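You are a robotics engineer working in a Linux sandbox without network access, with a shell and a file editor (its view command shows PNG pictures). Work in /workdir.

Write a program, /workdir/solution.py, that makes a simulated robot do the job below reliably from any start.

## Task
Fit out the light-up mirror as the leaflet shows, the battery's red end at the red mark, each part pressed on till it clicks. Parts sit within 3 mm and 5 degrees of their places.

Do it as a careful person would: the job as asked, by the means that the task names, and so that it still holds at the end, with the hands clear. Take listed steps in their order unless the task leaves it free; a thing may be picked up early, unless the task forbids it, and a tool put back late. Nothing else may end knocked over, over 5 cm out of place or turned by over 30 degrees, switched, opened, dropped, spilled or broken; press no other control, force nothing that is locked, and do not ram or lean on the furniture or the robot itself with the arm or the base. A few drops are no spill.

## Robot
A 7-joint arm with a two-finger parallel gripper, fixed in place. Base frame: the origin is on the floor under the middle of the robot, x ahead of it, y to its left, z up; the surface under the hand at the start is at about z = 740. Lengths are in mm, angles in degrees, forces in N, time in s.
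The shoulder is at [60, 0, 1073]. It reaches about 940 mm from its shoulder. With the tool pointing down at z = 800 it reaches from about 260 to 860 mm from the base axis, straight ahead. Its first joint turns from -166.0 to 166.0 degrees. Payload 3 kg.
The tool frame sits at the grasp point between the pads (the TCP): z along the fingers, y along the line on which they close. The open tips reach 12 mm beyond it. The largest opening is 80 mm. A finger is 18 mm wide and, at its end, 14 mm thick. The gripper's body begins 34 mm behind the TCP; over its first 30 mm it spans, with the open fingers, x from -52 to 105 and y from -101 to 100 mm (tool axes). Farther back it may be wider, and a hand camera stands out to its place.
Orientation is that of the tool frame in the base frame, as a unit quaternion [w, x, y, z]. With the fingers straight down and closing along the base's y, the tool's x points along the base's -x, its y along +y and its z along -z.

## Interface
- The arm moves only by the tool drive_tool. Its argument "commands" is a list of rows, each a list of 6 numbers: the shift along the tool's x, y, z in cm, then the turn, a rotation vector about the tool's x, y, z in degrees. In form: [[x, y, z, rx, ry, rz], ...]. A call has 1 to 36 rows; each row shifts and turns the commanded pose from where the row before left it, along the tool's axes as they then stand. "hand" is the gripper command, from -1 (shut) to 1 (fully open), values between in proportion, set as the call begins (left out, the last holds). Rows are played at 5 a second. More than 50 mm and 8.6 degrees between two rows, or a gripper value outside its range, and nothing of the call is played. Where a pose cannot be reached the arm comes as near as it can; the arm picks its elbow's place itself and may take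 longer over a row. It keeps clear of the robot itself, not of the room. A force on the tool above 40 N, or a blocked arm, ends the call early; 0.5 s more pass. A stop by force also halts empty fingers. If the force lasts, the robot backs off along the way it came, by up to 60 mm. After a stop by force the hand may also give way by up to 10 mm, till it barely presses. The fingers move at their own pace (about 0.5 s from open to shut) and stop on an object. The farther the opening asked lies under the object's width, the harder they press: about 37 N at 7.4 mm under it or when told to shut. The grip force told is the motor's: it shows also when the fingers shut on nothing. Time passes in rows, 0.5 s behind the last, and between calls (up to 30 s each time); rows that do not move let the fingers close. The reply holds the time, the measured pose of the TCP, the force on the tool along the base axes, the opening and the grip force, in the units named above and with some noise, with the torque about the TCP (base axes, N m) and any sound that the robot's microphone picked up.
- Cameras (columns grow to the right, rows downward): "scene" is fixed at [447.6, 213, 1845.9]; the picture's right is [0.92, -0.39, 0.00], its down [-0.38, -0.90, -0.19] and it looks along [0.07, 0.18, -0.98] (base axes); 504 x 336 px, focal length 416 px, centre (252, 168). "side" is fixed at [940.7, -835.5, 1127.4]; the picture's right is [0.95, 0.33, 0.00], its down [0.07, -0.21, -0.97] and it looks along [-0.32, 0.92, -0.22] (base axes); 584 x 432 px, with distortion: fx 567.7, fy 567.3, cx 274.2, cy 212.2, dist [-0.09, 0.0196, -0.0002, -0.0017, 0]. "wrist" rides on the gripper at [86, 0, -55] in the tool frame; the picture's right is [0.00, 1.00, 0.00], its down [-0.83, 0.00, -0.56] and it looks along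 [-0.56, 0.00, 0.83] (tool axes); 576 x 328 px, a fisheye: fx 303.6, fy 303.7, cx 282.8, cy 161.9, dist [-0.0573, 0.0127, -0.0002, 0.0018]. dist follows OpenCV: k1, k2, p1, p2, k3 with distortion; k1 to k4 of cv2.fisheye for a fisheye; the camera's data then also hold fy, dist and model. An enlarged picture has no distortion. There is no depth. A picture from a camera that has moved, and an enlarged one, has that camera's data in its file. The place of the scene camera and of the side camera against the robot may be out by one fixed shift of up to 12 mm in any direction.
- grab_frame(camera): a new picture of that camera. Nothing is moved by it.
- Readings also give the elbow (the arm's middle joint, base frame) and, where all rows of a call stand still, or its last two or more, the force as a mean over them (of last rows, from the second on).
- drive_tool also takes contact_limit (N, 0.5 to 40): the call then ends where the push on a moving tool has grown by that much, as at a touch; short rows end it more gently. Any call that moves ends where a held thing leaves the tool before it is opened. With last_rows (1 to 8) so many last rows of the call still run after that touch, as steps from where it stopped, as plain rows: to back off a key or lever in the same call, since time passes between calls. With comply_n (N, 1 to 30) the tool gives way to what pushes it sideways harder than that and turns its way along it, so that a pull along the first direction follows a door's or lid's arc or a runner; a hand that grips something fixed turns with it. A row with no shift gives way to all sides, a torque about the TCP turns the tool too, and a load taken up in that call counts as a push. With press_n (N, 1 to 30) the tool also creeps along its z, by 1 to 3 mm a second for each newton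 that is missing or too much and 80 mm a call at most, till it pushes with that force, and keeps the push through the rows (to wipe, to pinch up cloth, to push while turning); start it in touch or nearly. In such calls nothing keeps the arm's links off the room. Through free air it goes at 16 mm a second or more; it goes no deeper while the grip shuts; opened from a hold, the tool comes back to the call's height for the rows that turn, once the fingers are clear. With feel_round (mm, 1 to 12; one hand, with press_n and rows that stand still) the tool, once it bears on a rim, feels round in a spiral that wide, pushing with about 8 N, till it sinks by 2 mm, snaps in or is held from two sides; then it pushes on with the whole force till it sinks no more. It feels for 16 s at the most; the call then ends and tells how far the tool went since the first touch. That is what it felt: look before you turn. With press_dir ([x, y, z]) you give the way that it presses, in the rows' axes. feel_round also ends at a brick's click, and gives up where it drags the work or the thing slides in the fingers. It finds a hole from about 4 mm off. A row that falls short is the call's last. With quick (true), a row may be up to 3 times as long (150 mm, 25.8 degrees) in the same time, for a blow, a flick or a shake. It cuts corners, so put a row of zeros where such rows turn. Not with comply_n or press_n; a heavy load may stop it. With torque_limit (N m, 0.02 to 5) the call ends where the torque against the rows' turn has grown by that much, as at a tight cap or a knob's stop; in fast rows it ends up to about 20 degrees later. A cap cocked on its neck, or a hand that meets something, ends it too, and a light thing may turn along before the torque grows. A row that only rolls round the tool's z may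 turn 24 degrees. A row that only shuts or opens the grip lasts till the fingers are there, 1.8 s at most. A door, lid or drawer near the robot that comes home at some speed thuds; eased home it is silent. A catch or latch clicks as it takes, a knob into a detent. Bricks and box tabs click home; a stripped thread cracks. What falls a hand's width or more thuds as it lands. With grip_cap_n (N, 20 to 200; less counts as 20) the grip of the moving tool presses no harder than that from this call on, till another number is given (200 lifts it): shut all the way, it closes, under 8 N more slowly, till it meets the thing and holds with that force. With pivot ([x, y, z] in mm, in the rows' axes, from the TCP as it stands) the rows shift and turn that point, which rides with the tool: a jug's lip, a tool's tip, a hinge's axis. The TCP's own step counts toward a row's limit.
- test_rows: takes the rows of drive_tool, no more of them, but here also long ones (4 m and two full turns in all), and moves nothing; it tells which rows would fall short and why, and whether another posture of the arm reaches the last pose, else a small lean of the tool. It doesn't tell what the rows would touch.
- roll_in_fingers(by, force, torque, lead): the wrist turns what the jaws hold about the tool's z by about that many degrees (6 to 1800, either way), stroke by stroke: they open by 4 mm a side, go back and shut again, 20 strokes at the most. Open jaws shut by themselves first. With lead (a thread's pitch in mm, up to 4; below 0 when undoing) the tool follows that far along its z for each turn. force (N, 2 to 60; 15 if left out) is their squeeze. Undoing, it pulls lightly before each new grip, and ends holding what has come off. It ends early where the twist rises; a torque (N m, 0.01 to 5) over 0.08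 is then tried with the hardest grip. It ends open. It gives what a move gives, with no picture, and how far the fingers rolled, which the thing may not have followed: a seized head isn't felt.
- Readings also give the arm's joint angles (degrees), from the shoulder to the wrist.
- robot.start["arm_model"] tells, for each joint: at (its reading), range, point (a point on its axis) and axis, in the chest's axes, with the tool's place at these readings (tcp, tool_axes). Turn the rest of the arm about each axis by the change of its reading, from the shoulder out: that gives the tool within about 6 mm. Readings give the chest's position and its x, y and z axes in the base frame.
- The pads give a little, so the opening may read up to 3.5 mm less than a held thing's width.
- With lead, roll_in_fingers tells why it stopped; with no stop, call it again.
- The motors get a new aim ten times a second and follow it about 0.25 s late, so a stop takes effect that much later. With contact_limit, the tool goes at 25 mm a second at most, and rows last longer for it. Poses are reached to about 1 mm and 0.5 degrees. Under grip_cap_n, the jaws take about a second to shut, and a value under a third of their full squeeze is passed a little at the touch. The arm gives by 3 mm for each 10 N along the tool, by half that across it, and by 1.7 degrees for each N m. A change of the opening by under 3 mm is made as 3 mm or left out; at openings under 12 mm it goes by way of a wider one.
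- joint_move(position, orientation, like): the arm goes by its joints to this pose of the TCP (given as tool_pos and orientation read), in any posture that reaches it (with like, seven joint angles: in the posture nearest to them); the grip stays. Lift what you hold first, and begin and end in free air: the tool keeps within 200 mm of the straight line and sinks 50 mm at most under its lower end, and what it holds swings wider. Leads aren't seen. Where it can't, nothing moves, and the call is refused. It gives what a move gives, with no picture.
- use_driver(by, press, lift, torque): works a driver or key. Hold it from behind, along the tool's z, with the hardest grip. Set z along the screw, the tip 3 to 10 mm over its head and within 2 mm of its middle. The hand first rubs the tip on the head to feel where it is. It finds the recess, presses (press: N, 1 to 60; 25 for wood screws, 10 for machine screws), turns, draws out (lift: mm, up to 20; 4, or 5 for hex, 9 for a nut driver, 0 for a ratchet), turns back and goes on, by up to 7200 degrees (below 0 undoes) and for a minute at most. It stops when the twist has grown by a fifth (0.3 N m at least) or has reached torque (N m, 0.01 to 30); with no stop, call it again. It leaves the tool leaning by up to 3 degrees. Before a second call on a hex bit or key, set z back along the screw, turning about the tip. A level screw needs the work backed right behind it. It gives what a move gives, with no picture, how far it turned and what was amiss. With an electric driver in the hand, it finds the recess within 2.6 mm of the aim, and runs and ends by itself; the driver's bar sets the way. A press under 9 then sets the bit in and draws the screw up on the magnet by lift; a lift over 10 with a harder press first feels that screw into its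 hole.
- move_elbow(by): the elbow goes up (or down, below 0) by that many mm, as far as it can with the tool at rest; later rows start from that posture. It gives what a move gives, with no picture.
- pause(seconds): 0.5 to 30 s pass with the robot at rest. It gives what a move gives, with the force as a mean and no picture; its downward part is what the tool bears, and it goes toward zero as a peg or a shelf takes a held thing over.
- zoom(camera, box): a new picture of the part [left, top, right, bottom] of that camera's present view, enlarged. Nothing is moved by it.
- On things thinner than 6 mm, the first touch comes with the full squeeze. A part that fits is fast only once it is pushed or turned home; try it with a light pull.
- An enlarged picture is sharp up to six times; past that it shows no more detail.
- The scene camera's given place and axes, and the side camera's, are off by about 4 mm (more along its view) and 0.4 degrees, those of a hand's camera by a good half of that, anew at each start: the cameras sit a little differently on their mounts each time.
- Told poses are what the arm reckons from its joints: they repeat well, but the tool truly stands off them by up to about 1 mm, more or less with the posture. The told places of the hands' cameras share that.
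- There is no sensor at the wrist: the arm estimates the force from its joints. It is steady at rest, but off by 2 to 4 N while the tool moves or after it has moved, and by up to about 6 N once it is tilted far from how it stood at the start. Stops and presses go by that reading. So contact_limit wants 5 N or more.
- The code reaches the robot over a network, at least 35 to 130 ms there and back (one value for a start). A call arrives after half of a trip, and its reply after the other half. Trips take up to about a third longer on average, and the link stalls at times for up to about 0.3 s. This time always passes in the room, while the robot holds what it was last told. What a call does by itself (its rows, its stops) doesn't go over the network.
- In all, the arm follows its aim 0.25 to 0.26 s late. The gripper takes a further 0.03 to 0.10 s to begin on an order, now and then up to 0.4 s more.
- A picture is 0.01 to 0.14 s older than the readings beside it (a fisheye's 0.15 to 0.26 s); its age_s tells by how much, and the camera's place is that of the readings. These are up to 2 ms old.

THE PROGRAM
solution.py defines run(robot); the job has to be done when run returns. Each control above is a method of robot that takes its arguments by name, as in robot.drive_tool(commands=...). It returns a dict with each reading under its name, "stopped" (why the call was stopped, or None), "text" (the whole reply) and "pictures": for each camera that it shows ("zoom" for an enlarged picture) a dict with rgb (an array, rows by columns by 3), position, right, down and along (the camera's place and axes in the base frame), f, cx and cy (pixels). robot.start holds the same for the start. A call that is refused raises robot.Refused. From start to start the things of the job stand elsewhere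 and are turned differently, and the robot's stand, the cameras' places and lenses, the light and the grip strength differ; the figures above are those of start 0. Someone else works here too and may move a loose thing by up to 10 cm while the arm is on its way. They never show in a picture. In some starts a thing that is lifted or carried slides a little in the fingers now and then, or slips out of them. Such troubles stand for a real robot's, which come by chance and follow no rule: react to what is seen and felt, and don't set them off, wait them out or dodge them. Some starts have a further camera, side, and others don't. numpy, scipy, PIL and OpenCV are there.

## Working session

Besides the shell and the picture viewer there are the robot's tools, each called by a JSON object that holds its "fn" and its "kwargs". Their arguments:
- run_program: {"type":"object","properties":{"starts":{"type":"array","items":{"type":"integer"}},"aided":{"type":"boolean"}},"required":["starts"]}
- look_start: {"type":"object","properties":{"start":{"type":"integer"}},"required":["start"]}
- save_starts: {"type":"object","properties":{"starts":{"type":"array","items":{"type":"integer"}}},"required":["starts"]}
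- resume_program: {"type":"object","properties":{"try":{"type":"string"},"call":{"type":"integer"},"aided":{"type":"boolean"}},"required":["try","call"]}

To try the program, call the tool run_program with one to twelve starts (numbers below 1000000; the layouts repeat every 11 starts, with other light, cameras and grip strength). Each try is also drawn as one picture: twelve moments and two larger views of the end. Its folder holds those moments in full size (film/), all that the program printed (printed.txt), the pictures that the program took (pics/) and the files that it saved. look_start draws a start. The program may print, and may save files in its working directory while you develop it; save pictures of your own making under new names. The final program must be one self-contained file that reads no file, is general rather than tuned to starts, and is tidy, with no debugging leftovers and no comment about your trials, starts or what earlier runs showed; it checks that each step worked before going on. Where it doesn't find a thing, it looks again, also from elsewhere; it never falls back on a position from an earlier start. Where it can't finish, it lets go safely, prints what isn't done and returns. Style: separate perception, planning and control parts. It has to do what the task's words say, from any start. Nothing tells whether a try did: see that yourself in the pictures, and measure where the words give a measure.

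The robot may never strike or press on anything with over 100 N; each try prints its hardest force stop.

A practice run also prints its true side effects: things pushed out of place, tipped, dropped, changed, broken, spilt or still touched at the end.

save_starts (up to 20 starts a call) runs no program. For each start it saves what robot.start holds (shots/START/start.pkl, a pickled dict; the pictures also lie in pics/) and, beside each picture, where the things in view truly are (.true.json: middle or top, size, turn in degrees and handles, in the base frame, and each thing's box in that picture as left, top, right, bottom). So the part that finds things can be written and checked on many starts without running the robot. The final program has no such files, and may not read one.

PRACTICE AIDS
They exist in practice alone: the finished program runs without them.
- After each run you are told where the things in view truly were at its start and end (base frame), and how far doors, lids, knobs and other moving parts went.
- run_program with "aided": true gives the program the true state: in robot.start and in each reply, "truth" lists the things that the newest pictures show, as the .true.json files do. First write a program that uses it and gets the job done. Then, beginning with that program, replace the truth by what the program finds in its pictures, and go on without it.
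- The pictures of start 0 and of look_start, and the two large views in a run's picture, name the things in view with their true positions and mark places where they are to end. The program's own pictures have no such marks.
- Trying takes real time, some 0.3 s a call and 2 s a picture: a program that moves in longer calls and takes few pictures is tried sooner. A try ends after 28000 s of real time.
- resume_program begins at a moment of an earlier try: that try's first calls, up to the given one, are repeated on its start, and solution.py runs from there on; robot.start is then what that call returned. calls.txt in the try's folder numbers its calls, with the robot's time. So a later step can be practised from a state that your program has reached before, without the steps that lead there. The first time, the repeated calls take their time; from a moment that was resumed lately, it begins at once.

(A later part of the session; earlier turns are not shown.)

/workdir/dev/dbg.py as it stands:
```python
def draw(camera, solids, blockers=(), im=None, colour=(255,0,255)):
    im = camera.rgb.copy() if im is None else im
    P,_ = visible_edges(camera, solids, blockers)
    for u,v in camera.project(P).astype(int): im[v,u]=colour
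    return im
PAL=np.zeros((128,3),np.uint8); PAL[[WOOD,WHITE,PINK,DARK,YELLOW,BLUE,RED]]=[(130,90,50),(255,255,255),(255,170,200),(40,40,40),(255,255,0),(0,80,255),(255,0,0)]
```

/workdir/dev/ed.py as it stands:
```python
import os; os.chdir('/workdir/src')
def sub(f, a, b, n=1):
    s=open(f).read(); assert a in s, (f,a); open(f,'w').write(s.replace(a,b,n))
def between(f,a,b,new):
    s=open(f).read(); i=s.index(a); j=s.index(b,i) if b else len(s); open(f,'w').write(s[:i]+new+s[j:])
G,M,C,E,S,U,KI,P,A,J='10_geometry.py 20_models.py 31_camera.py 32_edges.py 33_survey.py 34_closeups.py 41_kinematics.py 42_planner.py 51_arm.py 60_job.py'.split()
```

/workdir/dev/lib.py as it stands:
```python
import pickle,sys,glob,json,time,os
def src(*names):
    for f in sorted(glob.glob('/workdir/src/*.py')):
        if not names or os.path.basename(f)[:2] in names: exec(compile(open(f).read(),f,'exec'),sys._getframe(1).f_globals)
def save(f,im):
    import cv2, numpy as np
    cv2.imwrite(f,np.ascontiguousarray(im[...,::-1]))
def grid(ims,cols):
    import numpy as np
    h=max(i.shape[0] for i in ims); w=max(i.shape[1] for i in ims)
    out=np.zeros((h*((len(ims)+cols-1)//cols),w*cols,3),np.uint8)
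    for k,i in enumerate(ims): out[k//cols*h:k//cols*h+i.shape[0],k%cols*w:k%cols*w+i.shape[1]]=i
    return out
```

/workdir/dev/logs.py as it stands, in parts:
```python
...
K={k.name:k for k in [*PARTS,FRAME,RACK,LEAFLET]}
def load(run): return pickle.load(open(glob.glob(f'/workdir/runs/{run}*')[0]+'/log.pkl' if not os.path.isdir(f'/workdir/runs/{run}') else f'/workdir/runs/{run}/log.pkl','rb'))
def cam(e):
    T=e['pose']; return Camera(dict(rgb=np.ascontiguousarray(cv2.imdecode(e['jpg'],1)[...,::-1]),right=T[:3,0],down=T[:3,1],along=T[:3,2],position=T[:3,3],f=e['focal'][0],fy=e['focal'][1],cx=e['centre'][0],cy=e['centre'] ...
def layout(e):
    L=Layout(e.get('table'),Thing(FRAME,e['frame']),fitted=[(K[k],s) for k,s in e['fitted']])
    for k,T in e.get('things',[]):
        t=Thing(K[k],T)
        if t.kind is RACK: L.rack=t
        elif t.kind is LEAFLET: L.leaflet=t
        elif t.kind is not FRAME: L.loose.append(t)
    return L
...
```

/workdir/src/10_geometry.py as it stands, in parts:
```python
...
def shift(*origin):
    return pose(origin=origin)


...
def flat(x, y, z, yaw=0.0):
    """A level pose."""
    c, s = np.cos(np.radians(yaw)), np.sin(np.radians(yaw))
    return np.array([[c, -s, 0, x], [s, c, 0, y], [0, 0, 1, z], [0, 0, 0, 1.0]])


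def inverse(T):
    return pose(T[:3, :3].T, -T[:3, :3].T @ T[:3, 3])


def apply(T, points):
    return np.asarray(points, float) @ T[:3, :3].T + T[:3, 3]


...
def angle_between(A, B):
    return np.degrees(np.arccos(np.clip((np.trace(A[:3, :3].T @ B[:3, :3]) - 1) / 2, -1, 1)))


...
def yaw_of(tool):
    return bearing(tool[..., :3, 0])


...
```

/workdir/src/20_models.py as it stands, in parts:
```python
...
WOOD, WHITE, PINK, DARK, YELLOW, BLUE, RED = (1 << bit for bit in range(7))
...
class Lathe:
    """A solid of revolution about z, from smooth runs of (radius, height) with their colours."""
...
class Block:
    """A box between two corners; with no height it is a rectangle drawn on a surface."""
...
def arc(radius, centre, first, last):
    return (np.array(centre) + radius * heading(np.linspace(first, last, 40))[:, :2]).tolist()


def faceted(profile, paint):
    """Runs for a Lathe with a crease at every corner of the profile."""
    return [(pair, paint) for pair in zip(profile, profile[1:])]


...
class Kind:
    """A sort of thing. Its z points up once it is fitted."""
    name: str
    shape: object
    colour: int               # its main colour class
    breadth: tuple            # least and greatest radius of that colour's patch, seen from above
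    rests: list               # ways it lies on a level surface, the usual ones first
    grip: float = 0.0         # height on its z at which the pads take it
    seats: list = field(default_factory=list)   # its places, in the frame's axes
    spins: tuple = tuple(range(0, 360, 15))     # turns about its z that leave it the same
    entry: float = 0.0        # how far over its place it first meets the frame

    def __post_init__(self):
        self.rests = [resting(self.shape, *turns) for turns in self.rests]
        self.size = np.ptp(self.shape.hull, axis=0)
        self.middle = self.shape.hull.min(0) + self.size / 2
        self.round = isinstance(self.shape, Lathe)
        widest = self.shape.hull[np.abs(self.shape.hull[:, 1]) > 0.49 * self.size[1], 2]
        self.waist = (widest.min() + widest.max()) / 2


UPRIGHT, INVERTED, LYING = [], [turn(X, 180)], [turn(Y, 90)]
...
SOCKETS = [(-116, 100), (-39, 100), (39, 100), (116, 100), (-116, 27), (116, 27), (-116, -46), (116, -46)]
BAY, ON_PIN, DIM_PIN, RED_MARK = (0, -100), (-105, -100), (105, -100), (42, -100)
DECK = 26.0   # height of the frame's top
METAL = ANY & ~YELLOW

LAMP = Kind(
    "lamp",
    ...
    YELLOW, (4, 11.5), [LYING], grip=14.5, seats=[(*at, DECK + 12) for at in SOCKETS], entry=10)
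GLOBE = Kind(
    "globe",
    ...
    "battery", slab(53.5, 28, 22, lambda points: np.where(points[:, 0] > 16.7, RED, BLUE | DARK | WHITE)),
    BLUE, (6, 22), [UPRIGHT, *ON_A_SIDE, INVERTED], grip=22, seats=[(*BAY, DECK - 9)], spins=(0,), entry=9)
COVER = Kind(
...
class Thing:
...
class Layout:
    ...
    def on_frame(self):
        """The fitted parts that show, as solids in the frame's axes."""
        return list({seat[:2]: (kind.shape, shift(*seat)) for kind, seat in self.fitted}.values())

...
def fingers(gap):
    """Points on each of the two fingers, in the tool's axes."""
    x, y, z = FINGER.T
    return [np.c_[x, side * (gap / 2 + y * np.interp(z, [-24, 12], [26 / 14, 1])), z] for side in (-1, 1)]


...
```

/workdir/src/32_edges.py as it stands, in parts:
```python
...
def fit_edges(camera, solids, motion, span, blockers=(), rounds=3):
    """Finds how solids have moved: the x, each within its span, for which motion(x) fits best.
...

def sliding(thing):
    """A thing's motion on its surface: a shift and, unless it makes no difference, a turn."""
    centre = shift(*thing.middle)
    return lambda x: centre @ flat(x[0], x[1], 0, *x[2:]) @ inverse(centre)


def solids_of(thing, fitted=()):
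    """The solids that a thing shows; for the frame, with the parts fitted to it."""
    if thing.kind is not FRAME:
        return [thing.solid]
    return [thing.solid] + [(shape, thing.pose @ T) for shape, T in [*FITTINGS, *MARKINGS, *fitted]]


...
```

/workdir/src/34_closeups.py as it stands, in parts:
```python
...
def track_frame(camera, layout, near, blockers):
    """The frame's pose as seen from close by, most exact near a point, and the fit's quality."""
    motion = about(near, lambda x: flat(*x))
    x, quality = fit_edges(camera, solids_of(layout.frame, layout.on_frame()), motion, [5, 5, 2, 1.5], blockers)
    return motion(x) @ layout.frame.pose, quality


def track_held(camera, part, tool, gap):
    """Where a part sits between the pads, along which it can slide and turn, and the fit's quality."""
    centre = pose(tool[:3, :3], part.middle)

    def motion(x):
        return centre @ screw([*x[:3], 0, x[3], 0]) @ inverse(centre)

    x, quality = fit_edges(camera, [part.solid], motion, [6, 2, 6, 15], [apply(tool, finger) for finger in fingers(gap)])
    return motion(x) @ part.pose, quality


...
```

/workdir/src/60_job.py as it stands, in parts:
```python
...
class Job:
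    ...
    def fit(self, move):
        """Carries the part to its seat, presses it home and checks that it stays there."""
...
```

```bash
cd /workdir && cut -c1-170 runs/020_start2/printed.txt | head -150; cd dev && python logs.py 020_start2 62 64 68 55 50 49
```

```text
  #0 survey True [8, 8, 1, 1, 1, 1] odd [] [411.0, 456.7, 753.0]
  #1 marks True
  #2 marks True
  #3 marks True
  #4 marks True
  #5 marks True
  mount [-0.03, 0.31, 1.18] [-0.12, 0.04, 0.01] frame [409.2, 447.0, 753.0] 46.27 misfit 0.39
  scene [-2.9, -6.8, -13.8] [0.0, 0.0, -0.2]
  #6 survey True [8, 8, 1, 1, 1, 1] odd [] [409.2, 447.0, 753.0]
  #7 examine lamp 0 [522.4, 314.2] moved [-0.1, -0.6, 0.0] 3 q0.83
t50 pick lamp [522.0, 314.0] pitch -0 gap 29 cost 3.7 -> [97.0, 652.0]
   gap 14.5 40.9
  #8 examine lamp 0 [100.1, 647.4] moved [-0.6, -2.3, 0.0] 0 q0.94
t79 pick lamp [100.0, 647.0] pitch -50 gap 29 cost 1.5 -> (116, 27, 38.0)
   gap 14.5 40.5
  #9 frame [-0.5, 0.0, 0.4] [0.0, 0.0, 0.0] q0.88
  #10 held [1.0, 0.1, 0.3] [-0.0, 1.2, -0.0] q0.93
     {'contact_limit': 8} [-0.0, 0.3, 14.0] F [2.8, 1.0, 0.2] gap 14.5  
     {'contact_limit': 7} [0.1, 0.5, 1.0] F [3.1, -0.6, 4.4] gap 14.5  
     {'contact_limit': 30} [-0.2, 0.2, -0.1] F [3.2, 0.0, 5.2] gap 14.5 snap stop
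  #11 frame [-0.5, 0.2, 0.4] [0.0, 0.0, 0.0] q0.77
  #12 sits [0.5, 0.1, 0.3] q0.64
  #13 examine lamp 0 [464.0, 261.0] moved [0.3, 0.5, 0.0] 2 q0.71
t111 pick lamp [464.0, 261.0] pitch -15 gap 29 cost 4.7 -> [98.0, 651.0]
   gap 14.7 41.1
  #14 examine lamp 0 [99.1, 648.3] moved [-1.0, -2.3, 0.0] 0 q0.93
t147 pick lamp [99.0, 648.0] pitch -50 gap 29 cost 1.4 -> (116, 100, 38.0)
   gap 14.5 40.9
  #15 frame [-0.4, -0.1, 0.1] [0.0, 0.0, 0.1] q0.86
  #16 held [1.3, 0.6, -0.1] [0.0, 0.3, 0.0] q0.87
     {'contact_limit': 8} [-0.8, 0.0, 13.5] F [3.8, 0.7, 0.8] gap 14.5  
     {'contact_limit': 7} [-0.1, 0.5, 1.3] F [2.3, -0.2, 5.9] gap 14.5  
     {'contact_limit': 30} [0.1, 0.9, -0.1] F [-1.9, -7.3, 33.7] gap 14.5 snap 
  #17 frame [-0.6, -0.0, -0.0] [0.0, 0.0, 0.0] q0.79
  #18 sits [0.4, 0.4, 0.4] q0.69
  #19 examine lamp 0 [601.3, 349.6] moved [-1.1, -0.6, 0.0] 7 q0.94
t187 pick lamp [601.0, 350.0] pitch -0 gap 36 cost 5.4 -> [97.0, 652.0]
   gap 19.7 41.0
  #20 examine lamp 0 [101.8, 652.4] moved [1.8, 2.0, 0.0] 1 q0.96
t219 pick lamp [102.0, 652.0] pitch -50 gap 29 cost 1.4 -> (116, -46, 38.0)
   gap 14.5 40.9
  #21 frame [-0.4, 0.2, 0.3] [0.0, 0.0, 0.1] q0.85
  #22 held [0.7, 0.3, 0.3] [0.0, 0.5, 0.0] q0.87
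     {'contact_limit': 8} [0.3, -0.1, 13.5] F [3.1, 0.9, 1.6] gap 14.5  
     {'contact_limit': 7} [0.6, 0.1, 1.6] F [2.4, 1.1, 2.4] gap 14.5  stop
     {'contact_limit': 30} [0.6, 0.4, 0.3] F [-5.0, -7.3, 27.9] gap 14.5 snap 
  #23 frame [-0.2, 0.2, -0.0] [0.0, 0.0, 0.1] q0.77
  #24 sits [-0.1, 0.1, 0.5] q0.64
  #25 examine lamp 0 [508.6, 235.0] moved [0.5, -0.6, 0.0] 5 q0.93
t269 pick lamp [509.0, 235.0] pitch -50 gap 29 cost 2.7 -> (-39, 100, 38.0)
   gap 14.7 41.2
  #26 frame [0.2, 0.0, 0.3] [0.0, 0.0, 0.1] q0.88
  #27 held [0.6, -0.0, 0.7] [0.0, 0.4, 0.0] q0.98
     {'contact_limit': 8} [0.5, -0.6, 14.2] F [2.9, 1.7, 0.8] gap 14.7  
     {'contact_limit': 7} [0.1, 0.0, 1.1] F [2.1, 0.9, 2.2] gap 14.7  stop
     {'contact_limit': 30} [0.5, 0.1, -0.2] F [2.8, 0.6, 1.6] gap 14.7 snap stop
  #28 frame [0.3, 0.3, 0.3] [0.0, 0.0, 0.1] q0.76
  #29 sits [-0.1, -0.0, 0.2] q0.65
  #30 examine lamp 0 [646.7, 486.6] moved [-0.5, 0.2, 0.0] 1 q0.76
t317 pick lamp [647.0, 487.0] pitch -0 gap 29 cost 3.6 -> [97.0, 652.0]
   gap 14.7 41.0
  #31 examine lamp 0 [99.6, 646.9] moved [-1.3, -2.2, 0.0] 0 q0.94
t345 pick lamp [100.0, 647.0] pitch -50 gap 29 cost 1.4 -> (-116, 100, 38.0)
   gap 14.5 41.5
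  #32 frame [0.0, 0.2, 0.4] [0.0, 0.0, 0.1] q0.70
  #33 held [0.6, 0.3, 0.4] [0.0, 0.5, 0.0] q0.93
     {'contact_limit': 8} [-0.7, 0.2, 14.1] F [2.2, 1.6, 1.3] gap 14.5  
     {'contact_limit': 7} [0.2, -0.1, 1.2] F [1.7, 1.3, 2.4] gap 14.5  stop
     {'contact_limit': 30} [0.4, 0.1, -0.2] F [2.1, 0.4, 1.4] gap 14.5 snap stop
  #34 frame [0.1, 0.0, 0.3] [0.0, 0.0, 0.2] q0.59
  #35 sits [1.0, 0.2, 0.5] q0.70
  #36 examine lamp 0 [572.3, 210.8] moved [-0.4, -0.3, 0.0] 4 q0.82
t387 pick lamp [572.0, 211.0] pitch -0 gap 29 cost 3.9 -> [97.0, 652.0]
   gap 14.5 40.8
  #37 examine lamp 0 [98.7, 648.0] moved [-0.9, -2.2, 0.0] 0 q0.95
t416 pick lamp [99.0, 648.0] pitch -50 gap 29 cost 1.4 -> (-116, -46, 38.0)
   gap 14.5 40.9
  #38 frame [0.5, 0.3, 0.0] [0.0, 0.0, -0.1] q0.86
  #39 held [0.6, 0.4, -0.1] [0.0, 0.1, 0.0] q0.93
     {'contact_limit': 8} [-0.1, 0.5, 14.0] F [3.0, 0.0, 0.3] gap 14.5  
     {'contact_limit': 7} [0.1, -0.3, 1.4] F [1.5, 0.9, 2.0] gap 14.5  stop
     {'contact_limit': 30} [-0.1, 0.2, 0.3] F [0.4, 0.2, 0.8] gap 14.5 snap stop
  #40 frame [0.3, 0.1, 0.1] [0.0, 0.0, -0.1] q0.76
  #41 sits [0.9, 0.1, 0.8] q0.69
  #42 examine lamp 0 [616.9, 154.3] moved [-1.1, 0.4, 0.0] 6 q0.92
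t461 pick lamp [617.0, 154.0] pitch -50 gap 29 cost 1.8 -> (-116, 27, 38.0)
   gap 14.7 40.9
  #43 frame [-0.4, -0.3, 0.1] [0.0, 0.0, -0.6] q0.66
  #44 held [1.1, 0.0, 0.3] [0.0, 0.3, 0.0] q0.89
     {'contact_limit': 8} [-0.1, -0.3, 13.7] F [2.5, 1.0, 2.1] gap 14.7  
     {'contact_limit': 7} [0.1, 0.3, 1.1] F [2.0, 0.5, 1.6] gap 14.7  stop
     {'contact_limit': 30} [0.6, 0.3, 0.0] F [2.4, -0.4, 4.0] gap 14.7 snap stop
  #45 frame [0.4, 0.2, 0.4] [0.0, 0.0, 0.3] q0.71
  #46 sits [0.7, -0.1, 0.6] q0.69
  #47 examine lamp 0 [728.6, 128.5] moved [-0.6, -0.0, 0.0] 5 q0.88
t509 pick lamp [729.0, 128.0] pitch -0 gap 29 cost 2.5 -> [702.0, 97.0]
   gap 14.5 40.7
  #48 examine lamp 0 [698.0, 98.6] moved [-1.8, -1.7, 0.0] 0 q0.93
t538 pick lamp [698.0, 99.0] pitch -50 gap 29 cost 1.4 -> (39, 100, 38.0)
   gap 14.7 41.0
  #49 frame [-1.1, -0.3, 0.1] [0.0, 0.0, 0.1] q0.83
  #50 held [7.5, -0.1, -1.8] [-0.0, -8.0, -0.0] q0.46
     {'contact_limit': 8} [0.9, -1.0, 13.5] F [2.0, 0.5, 2.0] gap 14.5  
     {'contact_limit': 7} [0.2, 0.0, 8.4] F [1.8, -0.3, 2.7] gap 14.5  stop
  #51 frame [-0.3, -1.6, -0.3] [0.0, 0.0, 1.4] q0.72
     {'contact_limit': 15} [2.3, 0.2, 7.9] F [1.6, -0.3, 4.3] gap 14.5  stop
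  #52 frame [0.7, 3.0, -0.1] [0.0, 0.0, -1.8] q0.62
     {'press_n': 9, 'feel_round': 4} [3.0, -0.5, 7.6] F [1.8, 0.2, 2.8] gap 14.7  stopped in row 7: the force on the tool passed its limit at 78 N (the readings are from 
  #53 frame [-0.6, -0.4, -0.0] [0.0, 0.0, 0.2] q0.61
     {'contact_limit': 15} [6.9, -0.0, 6.0] F [3.4, 1.7, 3.5] gap 14.7  stop
lamp: it did not go into its seat
     {'contact_limit': 7} [-564.4, -71.9, -37.8] F [1.5, -0.1, 3.6] gap 14.5  
  #54 survey True [1, 8, 1, 1, 1, 1] odd [] [409.8, 447.6, 753.0]
  #55 examine lamp 0 [700.6, 94.5] moved [-0.4, -0.2, 0.0] 2 q0.95
t605 pick lamp [701.0, 94.0] pitch -50 gap 29 cost 1.4 -> (39, 100, 38.0)
   gap 14.5 40.9
  #56 frame [-1.1, 0.0, 0.1] [0.0, 0.0, 0.1] q0.81
  #57 held [1.3, -0.0, 0.2] [-0.0, 0.2, -0.0] q0.88
     {'contact_limit': 8} [0.0, 0.3, 14.3] F [1.7, 0.9, 1.5] gap 14.5  
     {'contact_limit': 7} [0.7, -0.1, 1.3] F [2.3, 3.1, 6.8] gap 14.5  
     {'contact_limit': 30} [1.2, 0.2, 0.1] F [-1.0, -6.6, 33.9] gap 14.5 snap 
  #58 frame [-1.3, -0.1, 0.4] [0.0, 0.0, 0.1] q0.69
  #59 sits [1.7, 0.7, 0.4] q0.64
  #60 examine globe 0 [255.4, 578.0] moved [-0.0, 0.4, 0.0] 1 q0.76
t654 pick globe [255.0, 578.0] pitch -15 gap 52 cost 4.0 -> [97.0, 652.0]
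   gap 37.2 40.6
  #61 examine globe 0 [99.4, 650.1] moved [0.5, 0.2, 0.0] 0 q0.96
t680 pick globe [99.0, 650.0] pitch -54 gap 52 cost 1.8 -> (-116, 100, 52.0)
   gap 37.2 41.2
  #62 frame [-0.4, 0.3, 0.4] [0.0, 0.0, 0.4] q0.62
  #63 held [0.6, -0.1, 0.1] [-0.0, -1.1, -0.0] q0.88
     {'contact_limit': 8} [0.0, -0.5, 34.1] F [1.3, 0.7, 1.1] gap 37.4  
     {'contact_limit': 7} [0.3, -0.6, 1.1] F [0.6, 0.0, 6.1] gap 37.4  
     {'contact_limit': 30} [-0.0, -0.2, -0.3] F [1.0, -1.7, 2.9] gap 37.4 snap stop
  #64 frame [-0.4, -0.0, 0.7] [0.0, 0.0, 0.4] q0.31
globe: the frame is not where it was
  #65 survey True [0, 8, 1, 1, 1, 1] odd [] [409.8, 447.6, 753.0]
  #66 examine globe 0 [615.9, 547.4] moved [-0.2, 0.2, 0.0] 0 q0.69
t738 pick globe [616.0, 547.0] pitch 0 gap 52 cost 3.6 -> [702.0, 97.0]
   gap 37.0 40.6
  #67 examine globe 0 [702.1, 100.6] moved [1.9, -0.4, 0.0] 2 q0.91
t766 pick globe [702.0, 101.0] pitch -54 gap 52 cost 1.8 -> (-116, 100, 52.0)
   gap 37.4 40.9
  #68 frame [-1.7, 3.4, 0.6] [0.0, 0.0, -0.2] q0.36
globe: the frame is not where it was
     {} [644.1, 139.3, 833.6] F [3.1, 0.4, 0.8] gap 0.0  stopped in row 32: the held thing left the tool; the commanded pose is now the measured one
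globe: a move ended early: stopped in row 32: the held thing left the tool; the commanded pose is now the measured one
  #69 survey True [0, 8, 1, 1, 1, 1] odd [] [406.8, 448.3, 753.0]
  #70 examine globe 0 [358.3, 692.2] moved [-0.3, 0.5, 0.0] 0 q0.67
t816 pick globe [358.0, 692.0] pitch 0 gap 52 cost 3.2 -> [97.0, 652.0]
```

View /workdir/m1.png

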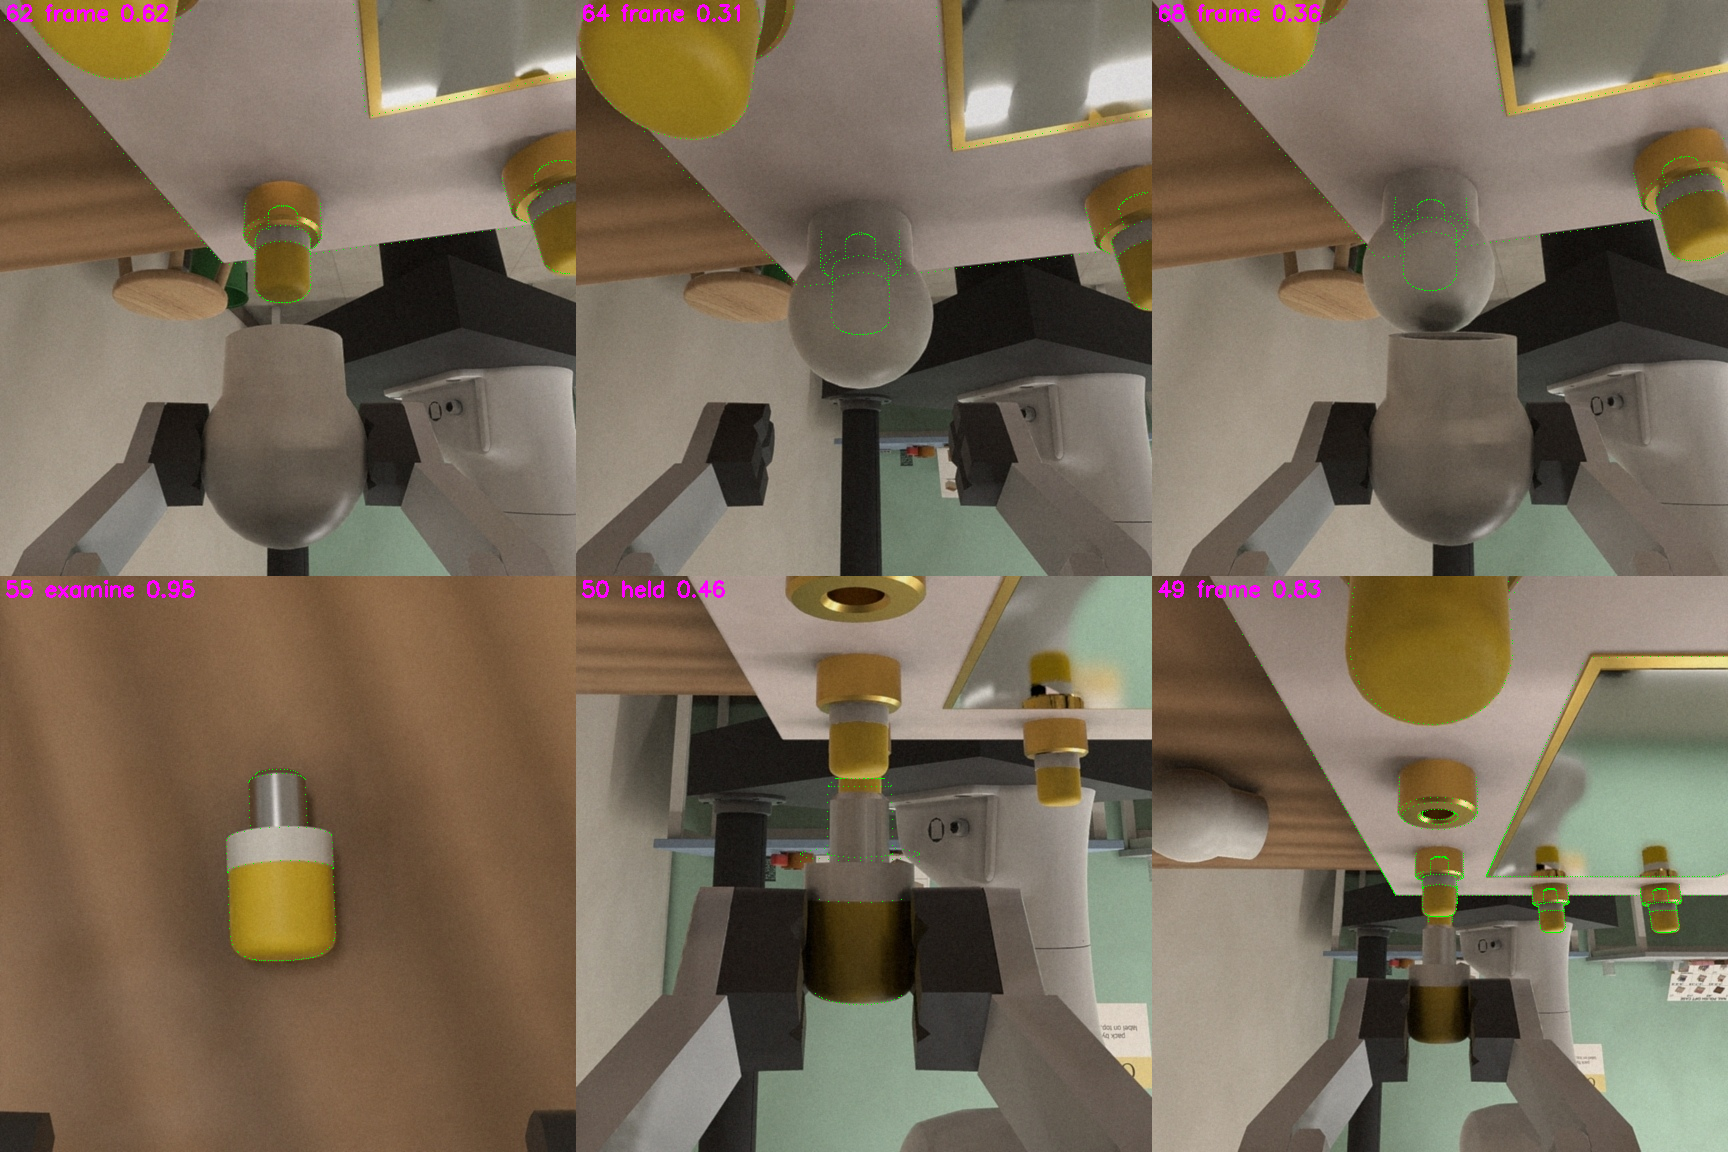

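```bash
cd /workdir && grep -n -B6 -A4 -E "did not get|passed its limit" runs/020_start1/printed.txt | cut -c1-230 | head -70; echo; grep -n -B5 -A6 "q0.00" runs/020_start0/printed.txt | cut -c1-200 | head -40; cat dev/dbg.py dev/lib.py dev/t10.py
```

```text
96-  #47 held [0.3, -0.3, -0.3] [0.0, 0.1, 0.0] q0.96
97-     {'contact_limit': 8} [-0.9, 0.1, 14.4] F [0.5, 2.0, -0.2] gap 14.4  
98-     {'contact_limit': 7} [0.7, -0.1, 1.3] F [-1.3, 1.9, 4.5] gap 14.4  
99-     {'contact_limit': 30} [1.4, 0.1, -1.4] F [-5.4, -3.7, 28.4] gap 14.4 snap 
100-  #48 frame [0.5, -0.7, 0.6] [0.0, 0.0, -0.0] q0.78
101-  #49 sits [0.6, 0.1, 0.0] q0.62
102:lamp: the arm did not get there
103-  #50 survey True [1, 8, 1, 1, 1, 1] odd [] [482.0, 350.3, 753.0]
104-  #51 examine lamp 0 [704.3, -32.4] moved [1.9, 0.8, 0.0] 1 q0.77
105-t548 pick lamp [704.0, -32.0] pitch -0 gap 29 cost 2.4 -> [702.0, -3.0]
106-   gap 14.8 32.8

58-  #29 held [0.9, -0.2, -0.3] [-0.0, 0.4, -0.0] q0.90
59-     {'contact_limit': 8} [0.3, -0.1, 28.3] F [-4.5, 1.0, -0.8] gap 14.4  stop
60-lamp: the hand met something on its way down
61-     {'contact_limit': 7} [-366.7, -52.7, -39.3] F [-1.2, 0.9, -2.6] gap 14.4  
62-  #30 survey True [5, 8, 1, 1, 1, 1] odd [] [490.4, 361.2, 753.0]
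63:  #31 examine lamp 0 [648.0, 49.8] moved [5.6, 1.0, 0.0] 18 q0.00
64-lamp: the part is not where it was seen
65-  #32 survey True [5, 8, 1, 1, 1, 1] odd [] [490.4, 361.2, 753.0]
66-  #33 examine lamp 0 [885.3, 213.7] moved [-0.1, 0.2, 0.0] 1 q0.85
67-t383 pick lamp [885.0, 214.0] pitch -30 gap 32 cost 5.9 -> [96.0, 603.0]
68-   gap 14.7 37.4
69-  #34 examine lamp 0 [97.5, 597.4] moved [-2.1, -3.3, 0.0] 15 q0.95
def draw(camera, solids, blockers=(), im=None, colour=(255,0,255)):
    im = camera.rgb.copy() if im is None else im
    P,_ = visible_edges(camera, solids, blockers)
    for u,v in camera.project(P).astype(int): im[v,u]=colour
    return im
PAL=np.zeros((128,3),np.uint8); PAL[[WOOD,WHITE,PINK,DARK,YELLOW,BLUE,RED]]=[(130,90,50),(255,255,255),(255,170,200),(40,40,40),(255,255,0),(0,80,255),(255,0,0)]
import pickle,sys,glob,json,time,os
def src(*names):
    for f in sorted(glob.glob('/workdir/src/*.py')):
        if not names or os.path.basename(f)[:2] in names: exec(compile(open(f).read(),f,'exec'),sys._getframe(1).f_globals)
def save(f,im):
    import cv2, numpy as np
    cv2.imwrite(f,np.ascontiguousarray(im[...,::-1]))
def grid(ims,cols):
    import numpy as np
    h=max(i.shape[0] for i in ims); w=max(i.shape[1] for i in ims)
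    out=np.zeros((h*((len(ims)+cols-1)//cols),w*cols,3),np.uint8)
    for k,i in enumerate(ims): out[k//cols*h:k//cols*h+i.shape[0],k%cols*w:k%cols*w+i.shape[1]]=i
    return out
from logs import *
g=load(sys.argv[1])
for i,e in enumerate(g):
    if e['tag']=='held':
        p=Thing(K[e['kind']],e['prior']); T,q=track_held(cam(e),p,e['tool'],e['gap']); A=flat(0,0,0,yaw_of(e['tool']))[:3,:3]
        f=g[i-1]; D=f['found']@inverse(f['frame'])
        print(i,e['kind'],((Thing(p.kind,T).middle-p.middle)@A).round(1),round(angle_between(T,p.pose),1),round(q,2),'frame',((apply(D,f['near'])-f['near'])@A).round(1))
L=layout(g[-1]); P=Planner(kinematics(),L); p=[p for p in L.loose if p.kind is LAMP]; t0=time.time()
m=P.next_move(p,L.empty_seats(LAMP)[0]); print(m.cost,m.gap,yaw_of(m.pick),pitch_of(m.pick),roll_of(m.pick),time.time()-t0)
```

```bash
cd /workdir && grep -n -i -E "force|limit" runs/020_start1/calls.txt | head -3; ls runs/020_start1; python - <<'E'
import re
L=open('/workdir/runs/020_start1/calls.txt').read().splitlines()
print(len(L)); 
for l in L[:3]: print(l[:300])
for l in L:
    m=re.search(r'(\d+\.\d+) ?s',l)
    if m and 495<float(m.group(1))<530: print(l[:220])
E
grep -n "stop" runs/020_start1/printed.txt | cut -c1-200 | grep -v " stop$" | head; cd dev; python logs.py 020_start0 31 29 28
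```

```text
calls.txt
film
film.png
log.pkl
pics
printed.txt
solution.py
603
1 1.2 s drive_tool
2 1.9 s drive_tool
3 5.0 s drive_tool
256 500.8 s drive_tool
257 504.8 s drive_tool
258 504.8 s zoom
259 505.0 s zoom
260 506.8 s drive_tool
261 508.2 s drive_tool
262 509.6 s drive_tool
263 511.0 s drive_tool
264 513.1 s drive_tool
265 517.9 s drive_tool
266 518.7 s drive_tool
267 520.9 s drive_tool
268 522.3 s drive_tool
269 523.3 s drive_tool
270 523.3 s zoom
271 523.5 s zoom
272 525.1 s drive_tool
273 526.4 s drive_tool
274 527.3 s drive_tool
130:     {'press_n': 9, 'feel_round': 4} [5.0, 0.5, -0.9] F [-0.2, 1.4, 4.4] gap 37.2  stopped in row 10: it sank and bears again, or is held from two sides; the commanded pose is now the measured one
```

View /workdir/m1.png

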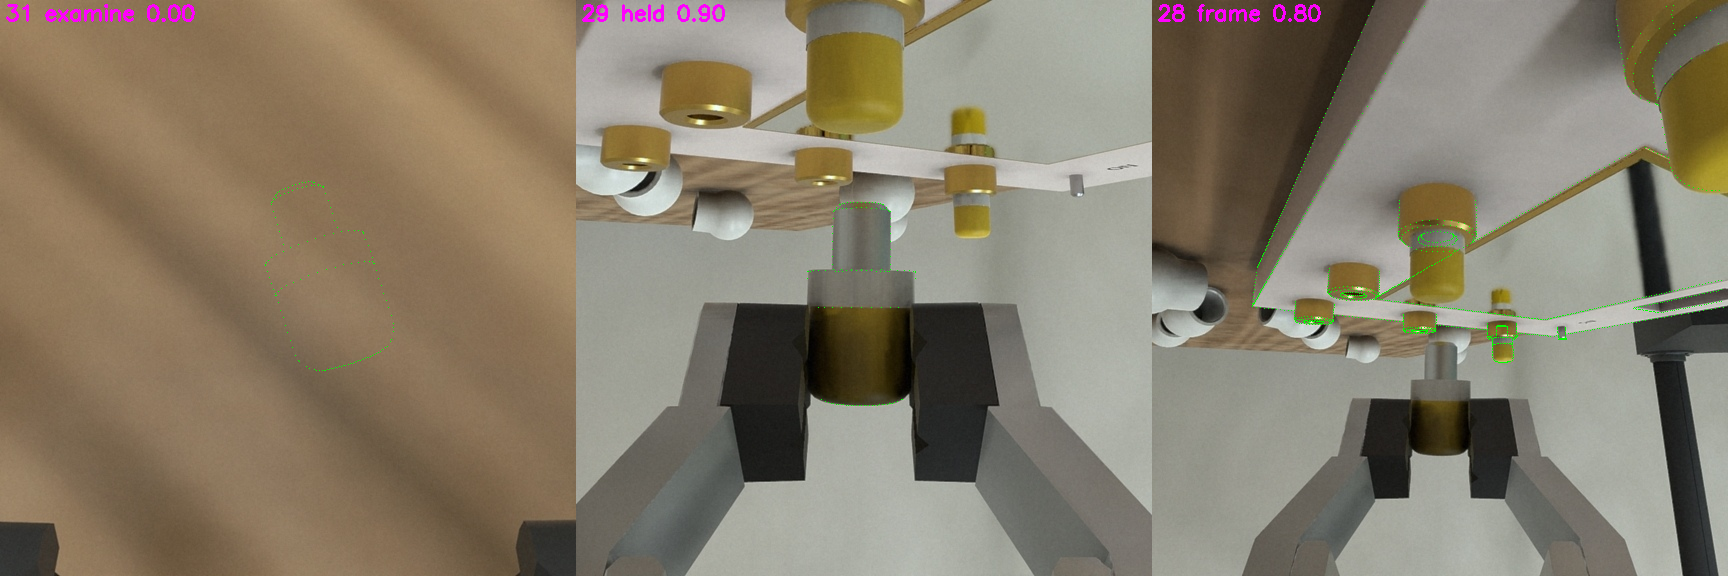

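```bash
cd /workdir && sed -n 270,290p runs/020_start1/calls.txt; sed -n 118,150p runs/020_start1/printed.txt | cut -c1-190; grep -h "contact_limit': 30" runs/020_start*/printed.txt | cut -c1-120 | awk '{print}' | grep -v snap
```

```text
270 523.3 s zoom
271 523.5 s zoom
272 525.1 s drive_tool
273 526.4 s drive_tool
274 527.3 s drive_tool
275 535.3 s drive_tool
276 536.2 s drive_tool
277 536.3 s grab_frame
278 536.4 s zoom
279 536.4 s zoom
280 536.5 s zoom
281 536.6 s zoom
282 536.6 s zoom
283 536.7 s zoom
284 536.8 s zoom
285 536.9 s zoom
286 536.9 s zoom
287 543.6 s drive_tool
288 548.2 s drive_tool
289 548.2 s zoom
290 550.1 s drive_tool
t620 pick globe [259.0, 443.0] pitch -15 gap 52 cost 3.6 -> [97.0, 552.0]
   gap 37.2 33.9
  #58 examine globe 0 [99.1, 550.3] moved [-0.6, -0.2, 0.0] 1 q0.99
t646 pick globe [99.0, 550.0] pitch -54 gap 52 cost 1.8 -> (116, 27, 52.0)
   gap 37.2 33.5
  #59 frame [0.8, -0.1, 0.8] [0.0, 0.0, -0.1] q0.81
  #60 held [8.2, -0.9, -0.6] [-0.0, -18.3, -0.0] q0.48
     {'contact_limit': 8} [0.2, 0.3, 34.6] F [-1.5, 3.0, 0.4] gap 37.2  
     {'contact_limit': 7} [-0.0, -0.4, 30.0] F [-1.7, 2.3, 2.0] gap 37.2  stop
  #61 frame [1.6, -0.3, 0.5] [0.0, 0.0, 0.0] q0.67
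     {'contact_limit': 15} [-0.0, -0.4, 30.0] F [-1.5, 1.9, 1.8] gap 37.2  stop
  #62 frame [1.4, -0.3, 0.4] [0.0, 0.0, 0.0] q0.67
     {'press_n': 9, 'feel_round': 4} [5.0, 0.5, -0.9] F [-0.2, 1.4, 4.4] gap 37.2  stopped in row 10: it sank and bears again, or is held from two sides; the commanded pose is now the measur
     {'contact_limit': 30} [7.0, -0.4, -4.1] F [0.3, 0.0, -1.7] gap 37.2 snap stop
  #63 frame [-0.4, -0.2, 0.9] [0.0, 0.0, -0.3] q0.42
globe: the frame is not where it was
  #64 survey True [0, 7, 1, 1, 1, 1] odd [] [482.0, 350.3, 753.0]
  #65 examine globe 0 [413.7, 591.4] moved [-0.9, -1.1, 0.0] 0 q0.81
t720 pick globe [414.0, 591.0] pitch -0 gap 52 cost 3.5 -> [97.0, 700.0]
   gap 37.2 33.2
  #66 examine globe 0 [98.4, 699.9] moved [-1.3, -0.1, 0.0] 1 q0.99
t751 pick globe [98.0, 700.0] pitch -54 gap 52 cost 1.9 -> (116, 27, 52.0)
   gap 37.6 33.0
  #67 frame [-0.7, -0.1, 1.0] [0.0, 0.0, -0.4] q0.55
  #68 held [0.4, -0.1, -0.4] [0.0, -1.7, 0.0] q0.97
     {'contact_limit': 8} [-0.8, -1.5, 41.7] F [1.1, 0.9, -0.6] gap 37.2  stop
globe: the hand met something on its way down
     {'contact_limit': 7} [-368.9, 461.9, -35.7] F [1.2, -0.4, -1.4] gap 37.6  
  #69 survey True [0, 7, 1, 1, 1, 1] odd [] [482.0, 350.3, 753.0]
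  #70 examine globe 0 [290.6, 525.8] moved [-0.1, -1.4, 0.0] 1 q0.86
t801 pick globe [291.0, 526.0] pitch -0 gap 52 cost 3.7 -> [97.0, 600.0]
   gap 37.2 32.6
  #71 examine globe 0 [99.1, 599.8] moved [-1.1, -0.1, 0.0] 1 q1.00
```

```bash
cd /workdir/dev && python - <<'E'
from ed import *
# what shows of a fitted part
sub(M,'''    entry: float = 0.0        # how far over its place it first meets the frame

    def __post_init__(self):
''','''    entry: float = 0.0        # how far over its place it first meets the frame
    head: object = None       # what shows of it once it is fitted, if not all of it

    def __post_init__(self):
        self.head = self.head or self.shape
''')
between(M,'LAMP = Kind(','GLOBE = Kind(','''LAMP_PIN = faceted([(0, -10), (3.35, -10), (4.35, -9), (4.35, 0)], METAL)
LAMP_HEAD = [*faceted([(4.35, 0), (8, 0), (8, 5)], WHITE | PINK | DARK),
             ([(7.9, 5), *arc(4, (3.9, 14), 0, 90), (0, 18)], YELLOW)]
LAMP = Kind(
    "lamp", Lathe(*LAMP_PIN, *LAMP_HEAD), YELLOW, (4, 11.5), [LYING], grip=14.5,
    seats=[(*at, DECK + 12) for at in SOCKETS], entry=10, head=Lathe(*LAMP_HEAD))
''')
sub(M,'''seats=[(*BAY, DECK - 9)], spins=(0,), entry=9)''','''seats=[(*BAY, DECK - 9)], spins=(0,), entry=9,
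    head=Block((-26.75, -14, 9), (26.75, 14, 22)))''')
sub(M,'(kind.shape, shift(*seat)) for kind, seat in self.fitted','(kind.head, shift(*seat)) for kind, seat in self.fitted')
sub(E,'''def sliding(thing):''','''def track(camera, solids, motion, span, blockers):
    """Like fit_edges for solids that have most likely not moved: the wide search comes second."""
    fits = []
    for share in (0.25, 0.55, 1):
        fits.append(fit_edges(camera, solids, motion, share * np.array(span), blockers))
        if fits[-1][1] > 0.75:
            break
    return max(fits, key=lambda fit: fit[1])


def sliding(thing):''')
sub(U,'x, quality = fit_edges(camera, solids_of(layout.frame, layout.on_frame()), motion, [5, 5, 2, 1.5], blockers)','x, quality = track(camera, solids_of(layout.frame, layout.on_frame()), motion, [7, 7, 3, 2], blockers)')
sub(U,'x, quality = fit_edges(camera, [part.solid], motion, [6, 2, 6, 15], [apply(tool, finger) for finger in fingers(gap)])','x, quality = track(camera, [part.solid], motion, [8, 3, 8, 18], [apply(tool, finger) for finger in fingers(gap)])')
E
cat > t11.py <<'E'
from logs import *
for run in sys.argv[1:]:
  g=load(run)
  for i,e in enumerate(g):
    A=flat(0,0,0,yaw_of(e['tool']))[:3,:3]
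    if e['tag']=='held':
        p=Thing(K[e['kind']],e['prior']); t0=time.time(); T,q=track_held(cam(e),p,e['tool'],e['gap'])
        f=g[i-1]; t1=time.time(); F,qf=track_frame(cam(f),layout(f),f['near'],f['blockers']); D=F@inverse(f['frame'])
        print(run,i,e['kind'],((Thing(p.kind,T).middle-p.middle)@A).round(1),round(angle_between(T,p.pose),1),'q %.2f (%.2f)'%(q,e['q']),'frame',((apply(D,f['near'])-f['near'])@A).round(1),round(angle_between(F,f['frame']),1),'q %.2f (%.2f)'%(qf,f['q']),'%.1f %.1f'%(t1-t0,time.time()-t1))
E
python t11.py 020_start1 020_start2 020_start3; python logs.py 020_start1 60 59 63
```

```text
020_start1 10 lamp [-0.4 -0.2 -0.2] 0.4 q 0.91 (0.91) frame [-0.2 -0.1  0. ] 0.0 q 0.81 (0.81) 0.1 0.1
020_start1 17 lamp [-0.   0.2 -0.2] 0.1 q 0.85 (0.85) frame [ 0.7 -0.3  0.5] 0.0 q 0.83 (0.84) 0.0 0.1
020_start1 23 lamp [ 0.1 -0.2 -0.2] 0.5 q 0.89 (0.90) frame [1.4 0.2 0.5] 0.0 q 0.84 (0.84) 0.0 0.1
020_start1 29 lamp [ 0.3 -0.5 -0.2] 1.0 q 0.88 (0.85) frame [ 1.3 -0.9  0.5] 0.1 q 0.79 (0.80) 0.0 0.1
020_start1 35 lamp [ 0.5 -0.5 -0.1] 0.7 q 0.90 (0.90) frame [ 1.1 -0.1  0.2] 0.0 q 0.89 (0.84) 0.0 0.1
020_start1 41 lamp [0.  0.1 0.3] 0.8 q 0.97 (0.98) frame [ 1.  -0.1  0.3] 0.1 q 0.85 (0.81) 0.0 0.1
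020_start1 47 lamp [ 0.3 -0.3 -0.3] 0.3 q 0.98 (0.96) frame [ 0.7 -0.5  0.3] 0.5 q 0.89 (0.87) 0.0 0.1
020_start1 54 lamp [ 0.3 -0.4  0.1] 0.2 q 0.92 (0.84) frame [ 1.9 -0.5  0.6] 0.2 q 0.88 (0.83) 0.0 0.1
020_start1 60 globe [-0.1 -0.2  0.2] 2.3 q 0.95 (0.48) frame [ 0.8 -0.1  0.8] 0.2 q 0.90 (0.81) 0.0 0.1
020_start1 68 globe [ 0.4 -0.1 -0.4] 1.7 q 0.97 (0.97) frame [-0.7 -0.1  1. ] 0.4 q 0.59 (0.55) 0.0 0.4
020_start1 73 globe [-0.1 -0.2 -0.2] 1.9 q 0.95 (0.94) frame [-1.1 -0.4  0.1] 0.5 q 0.63 (0.58) 0.0 0.4
020_start1 78 globe [-0.4 -0.2 -0.4] 1.9 q 0.98 (0.57) frame [-1.  -0.5  0.1] 0.4 q 0.60 (0.56) 0.0 0.4
020_start1 82 globe [ 0.1 -0.3 -0.1] 1.8 q 0.96 (0.96) frame [-1.1 -0.5  0.1] 0.5 q 0.63 (0.58) 0.0 0.4
020_start1 86 globe [-0.2 -0.6 -0.1] 1.6 q 0.97 (0.98) frame [-1.  -0.7  0.3] 0.4 q 0.61 (0.57) 0.0 0.4
020_start1 90 globe [ 0.1 -0.2  0.4] 2.1 q 0.97 (0.97) frame [-1.1 -0.4  0.3] 0.4 q 0.63 (0.58) 0.0 0.4
020_start1 94 globe [-0.1 -0.5 -0.1] 1.9 q 0.97 (0.97) frame [-1.  -0.5  0.1] 0.4 q 0.61 (0.56) 0.0 0.4
020_start2 10 lamp [1.  0.1 0.3] 1.2 q 0.91 (0.93) frame [-0.5  0.   0.4] 0.1 q 0.87 (0.88) 0.0 0.1
020_start2 16 lamp [ 1.3  0.6 -0.1] 0.3 q 0.85 (0.87) frame [-0.4 -0.1  0.1] 0.1 q 0.86 (0.86) 0.0 0.1
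020_start2 22 lamp [0.7 0.3 0.3] 0.5 q 0.86 (0.87) frame [-0.4  0.3  0.3] 0.1 q 0.88 (0.85) 0.0 0.1
020_start2 27 lamp [ 0.6 -0.   0.7] 0.5 q 0.98 (0.98) frame [0.2 0.  0.3] 0.1 q 0.88 (0.88) 0.0 0.1
020_start2 33 lamp [0.6 0.3 0.4] 0.5 q 0.93 (0.93) frame [0.  0.2 0.4] 0.1 q 0.70 (0.70) 0.0 0.3
020_start2 39 lamp [ 0.6  0.4 -0.1] 0.2 q 0.92 (0.93) frame [ 0.5  0.3 -0. ] 0.1 q 0.86 (0.86) 0.0 0.1
020_start2 44 lamp [1.1 0.1 0.3] 0.3 q 0.91 (0.89) frame [0.6 0.1 0.1] 0.3 q 0.89 (0.66) 0.0 0.1
020_start2 50 lamp [ 0.3 -0.  -0.6] 0.2 q 0.92 (0.46) frame [-1.1 -0.3  0.1] 0.1 q 0.89 (0.83) 0.0 0.1
020_start2 57 lamp [ 1.3 -0.   0.2] 0.2 q 0.86 (0.88) frame [-1.   0.   0.1] 0.1 q 0.87 (0.81) 0.0 0.1
020_start2 63 globe [ 0.6 -0.1  0.1] 1.1 q 0.88 (0.88) frame [-0.1  0.2  0.3] 0.3 q 0.77 (0.62) 0.0 0.1
020_start3 10 lamp [ 1.5  0.  -0.1] 0.3 q 0.96 (0.95) frame [ 0.5  0.6 -0.3] 0.1 q 0.79 (0.80) 0.0 0.1
020_start3 17 lamp [0.8 0.  0.3] 0.6 q 0.94 (0.94) frame [ 0.2  0.4 -0.4] 0.0 q 0.87 (0.83) 0.1 0.2
020_start3 23 lamp [0.6 0.2 0.1] 0.5 q 0.87 (0.87) frame [-0.2 -0.2 -0.4] 0.2 q 0.91 (0.86) 0.0 0.1
020_start3 29 lamp [0.8 0.2 0.4] 0.5 q 0.94 (0.94) frame [-0.1  0.1  0.2] 0.1 q 0.88 (0.81) 0.0 0.1
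020_start3 35 lamp [ 0.9  0.6 -0. ] 0.7 q 0.86 (0.86) frame [-1.6  0.   0. ] 0.1 q 0.85 (0.84) 0.0 0.1
020_start3 41 lamp [1.2 0.7 0. ] 0.8 q 0.91 (0.93) frame [-0.9 -0.2  0. ] 0.0 q 0.87 (0.82) 0.0 0.2
020_start3 47 lamp [1.7 0.3 0.1] 0.5 q 0.91 (0.92) frame [ 0.3 -0.4  0. ] 0.1 q 0.89 (0.85) 0.0 0.1
020_start3 53 lamp [1.2 0.3 0.4] 0.6 q 0.87 (0.89) frame [-0.5 -0.7  0.1] 0.1 q 0.87 (0.81) 0.0 0.2
020_start3 59 globe [ 0.9 -0.1 -0.3] 2.2 q 0.83 (0.86) frame [-0.5  0.4 -0.8] 0.2 q 0.82 (0.75) 0.0 0.1
020_start3 66 globe [ 1.4  0.1 -0.4] 3.0 q 0.83 (0.85) frame [-0.3  0.7 -1. ] 0.1 q 0.55 (0.49) 0.0 0.4
020_start3 70 globe [ 1.8 -0.1 -0.1] 7.4 q 0.70 (0.68) frame [-1.3 -0.4  0.4] 0.1 q 0.69 (0.64) 0.1 0.4
020_start3 78 globe [1.  0.1 0.3] 2.7 q 0.79 (0.84) frame [-0.4  0.4 -0.6] 0.1 q 0.50 (0.48) 0.0 0.3
020_start3 83 globe [ 1.3  0.2 -0.3] 2.8 q 0.88 (0.91) frame [-0.7  0.5 -1. ] 0.1 q 0.54 (0.48) 0.0 0.4
020_start3 87 globe [ 1.8  0.1 -0.6] 3.2 q 0.81 (0.87) frame [-0.8  0.4 -0.8] 0.1 q 0.53 (0.50) 0.0 0.4
020_start3 91 globe [ 1.1  0.3 -0.1] 2.4 q 0.90 (0.93) frame [-0.6  0.5 -0.8] 0.1 q 0.54 (0.46) 0.0 0.4
020_start3 95 globe [ 1.1  0.  -0.6] 2.9 q 0.86 (0.90) frame [-0.8  0.5 -1.1] 0.2 q 0.54 (0.49) 0.0 0.4
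```

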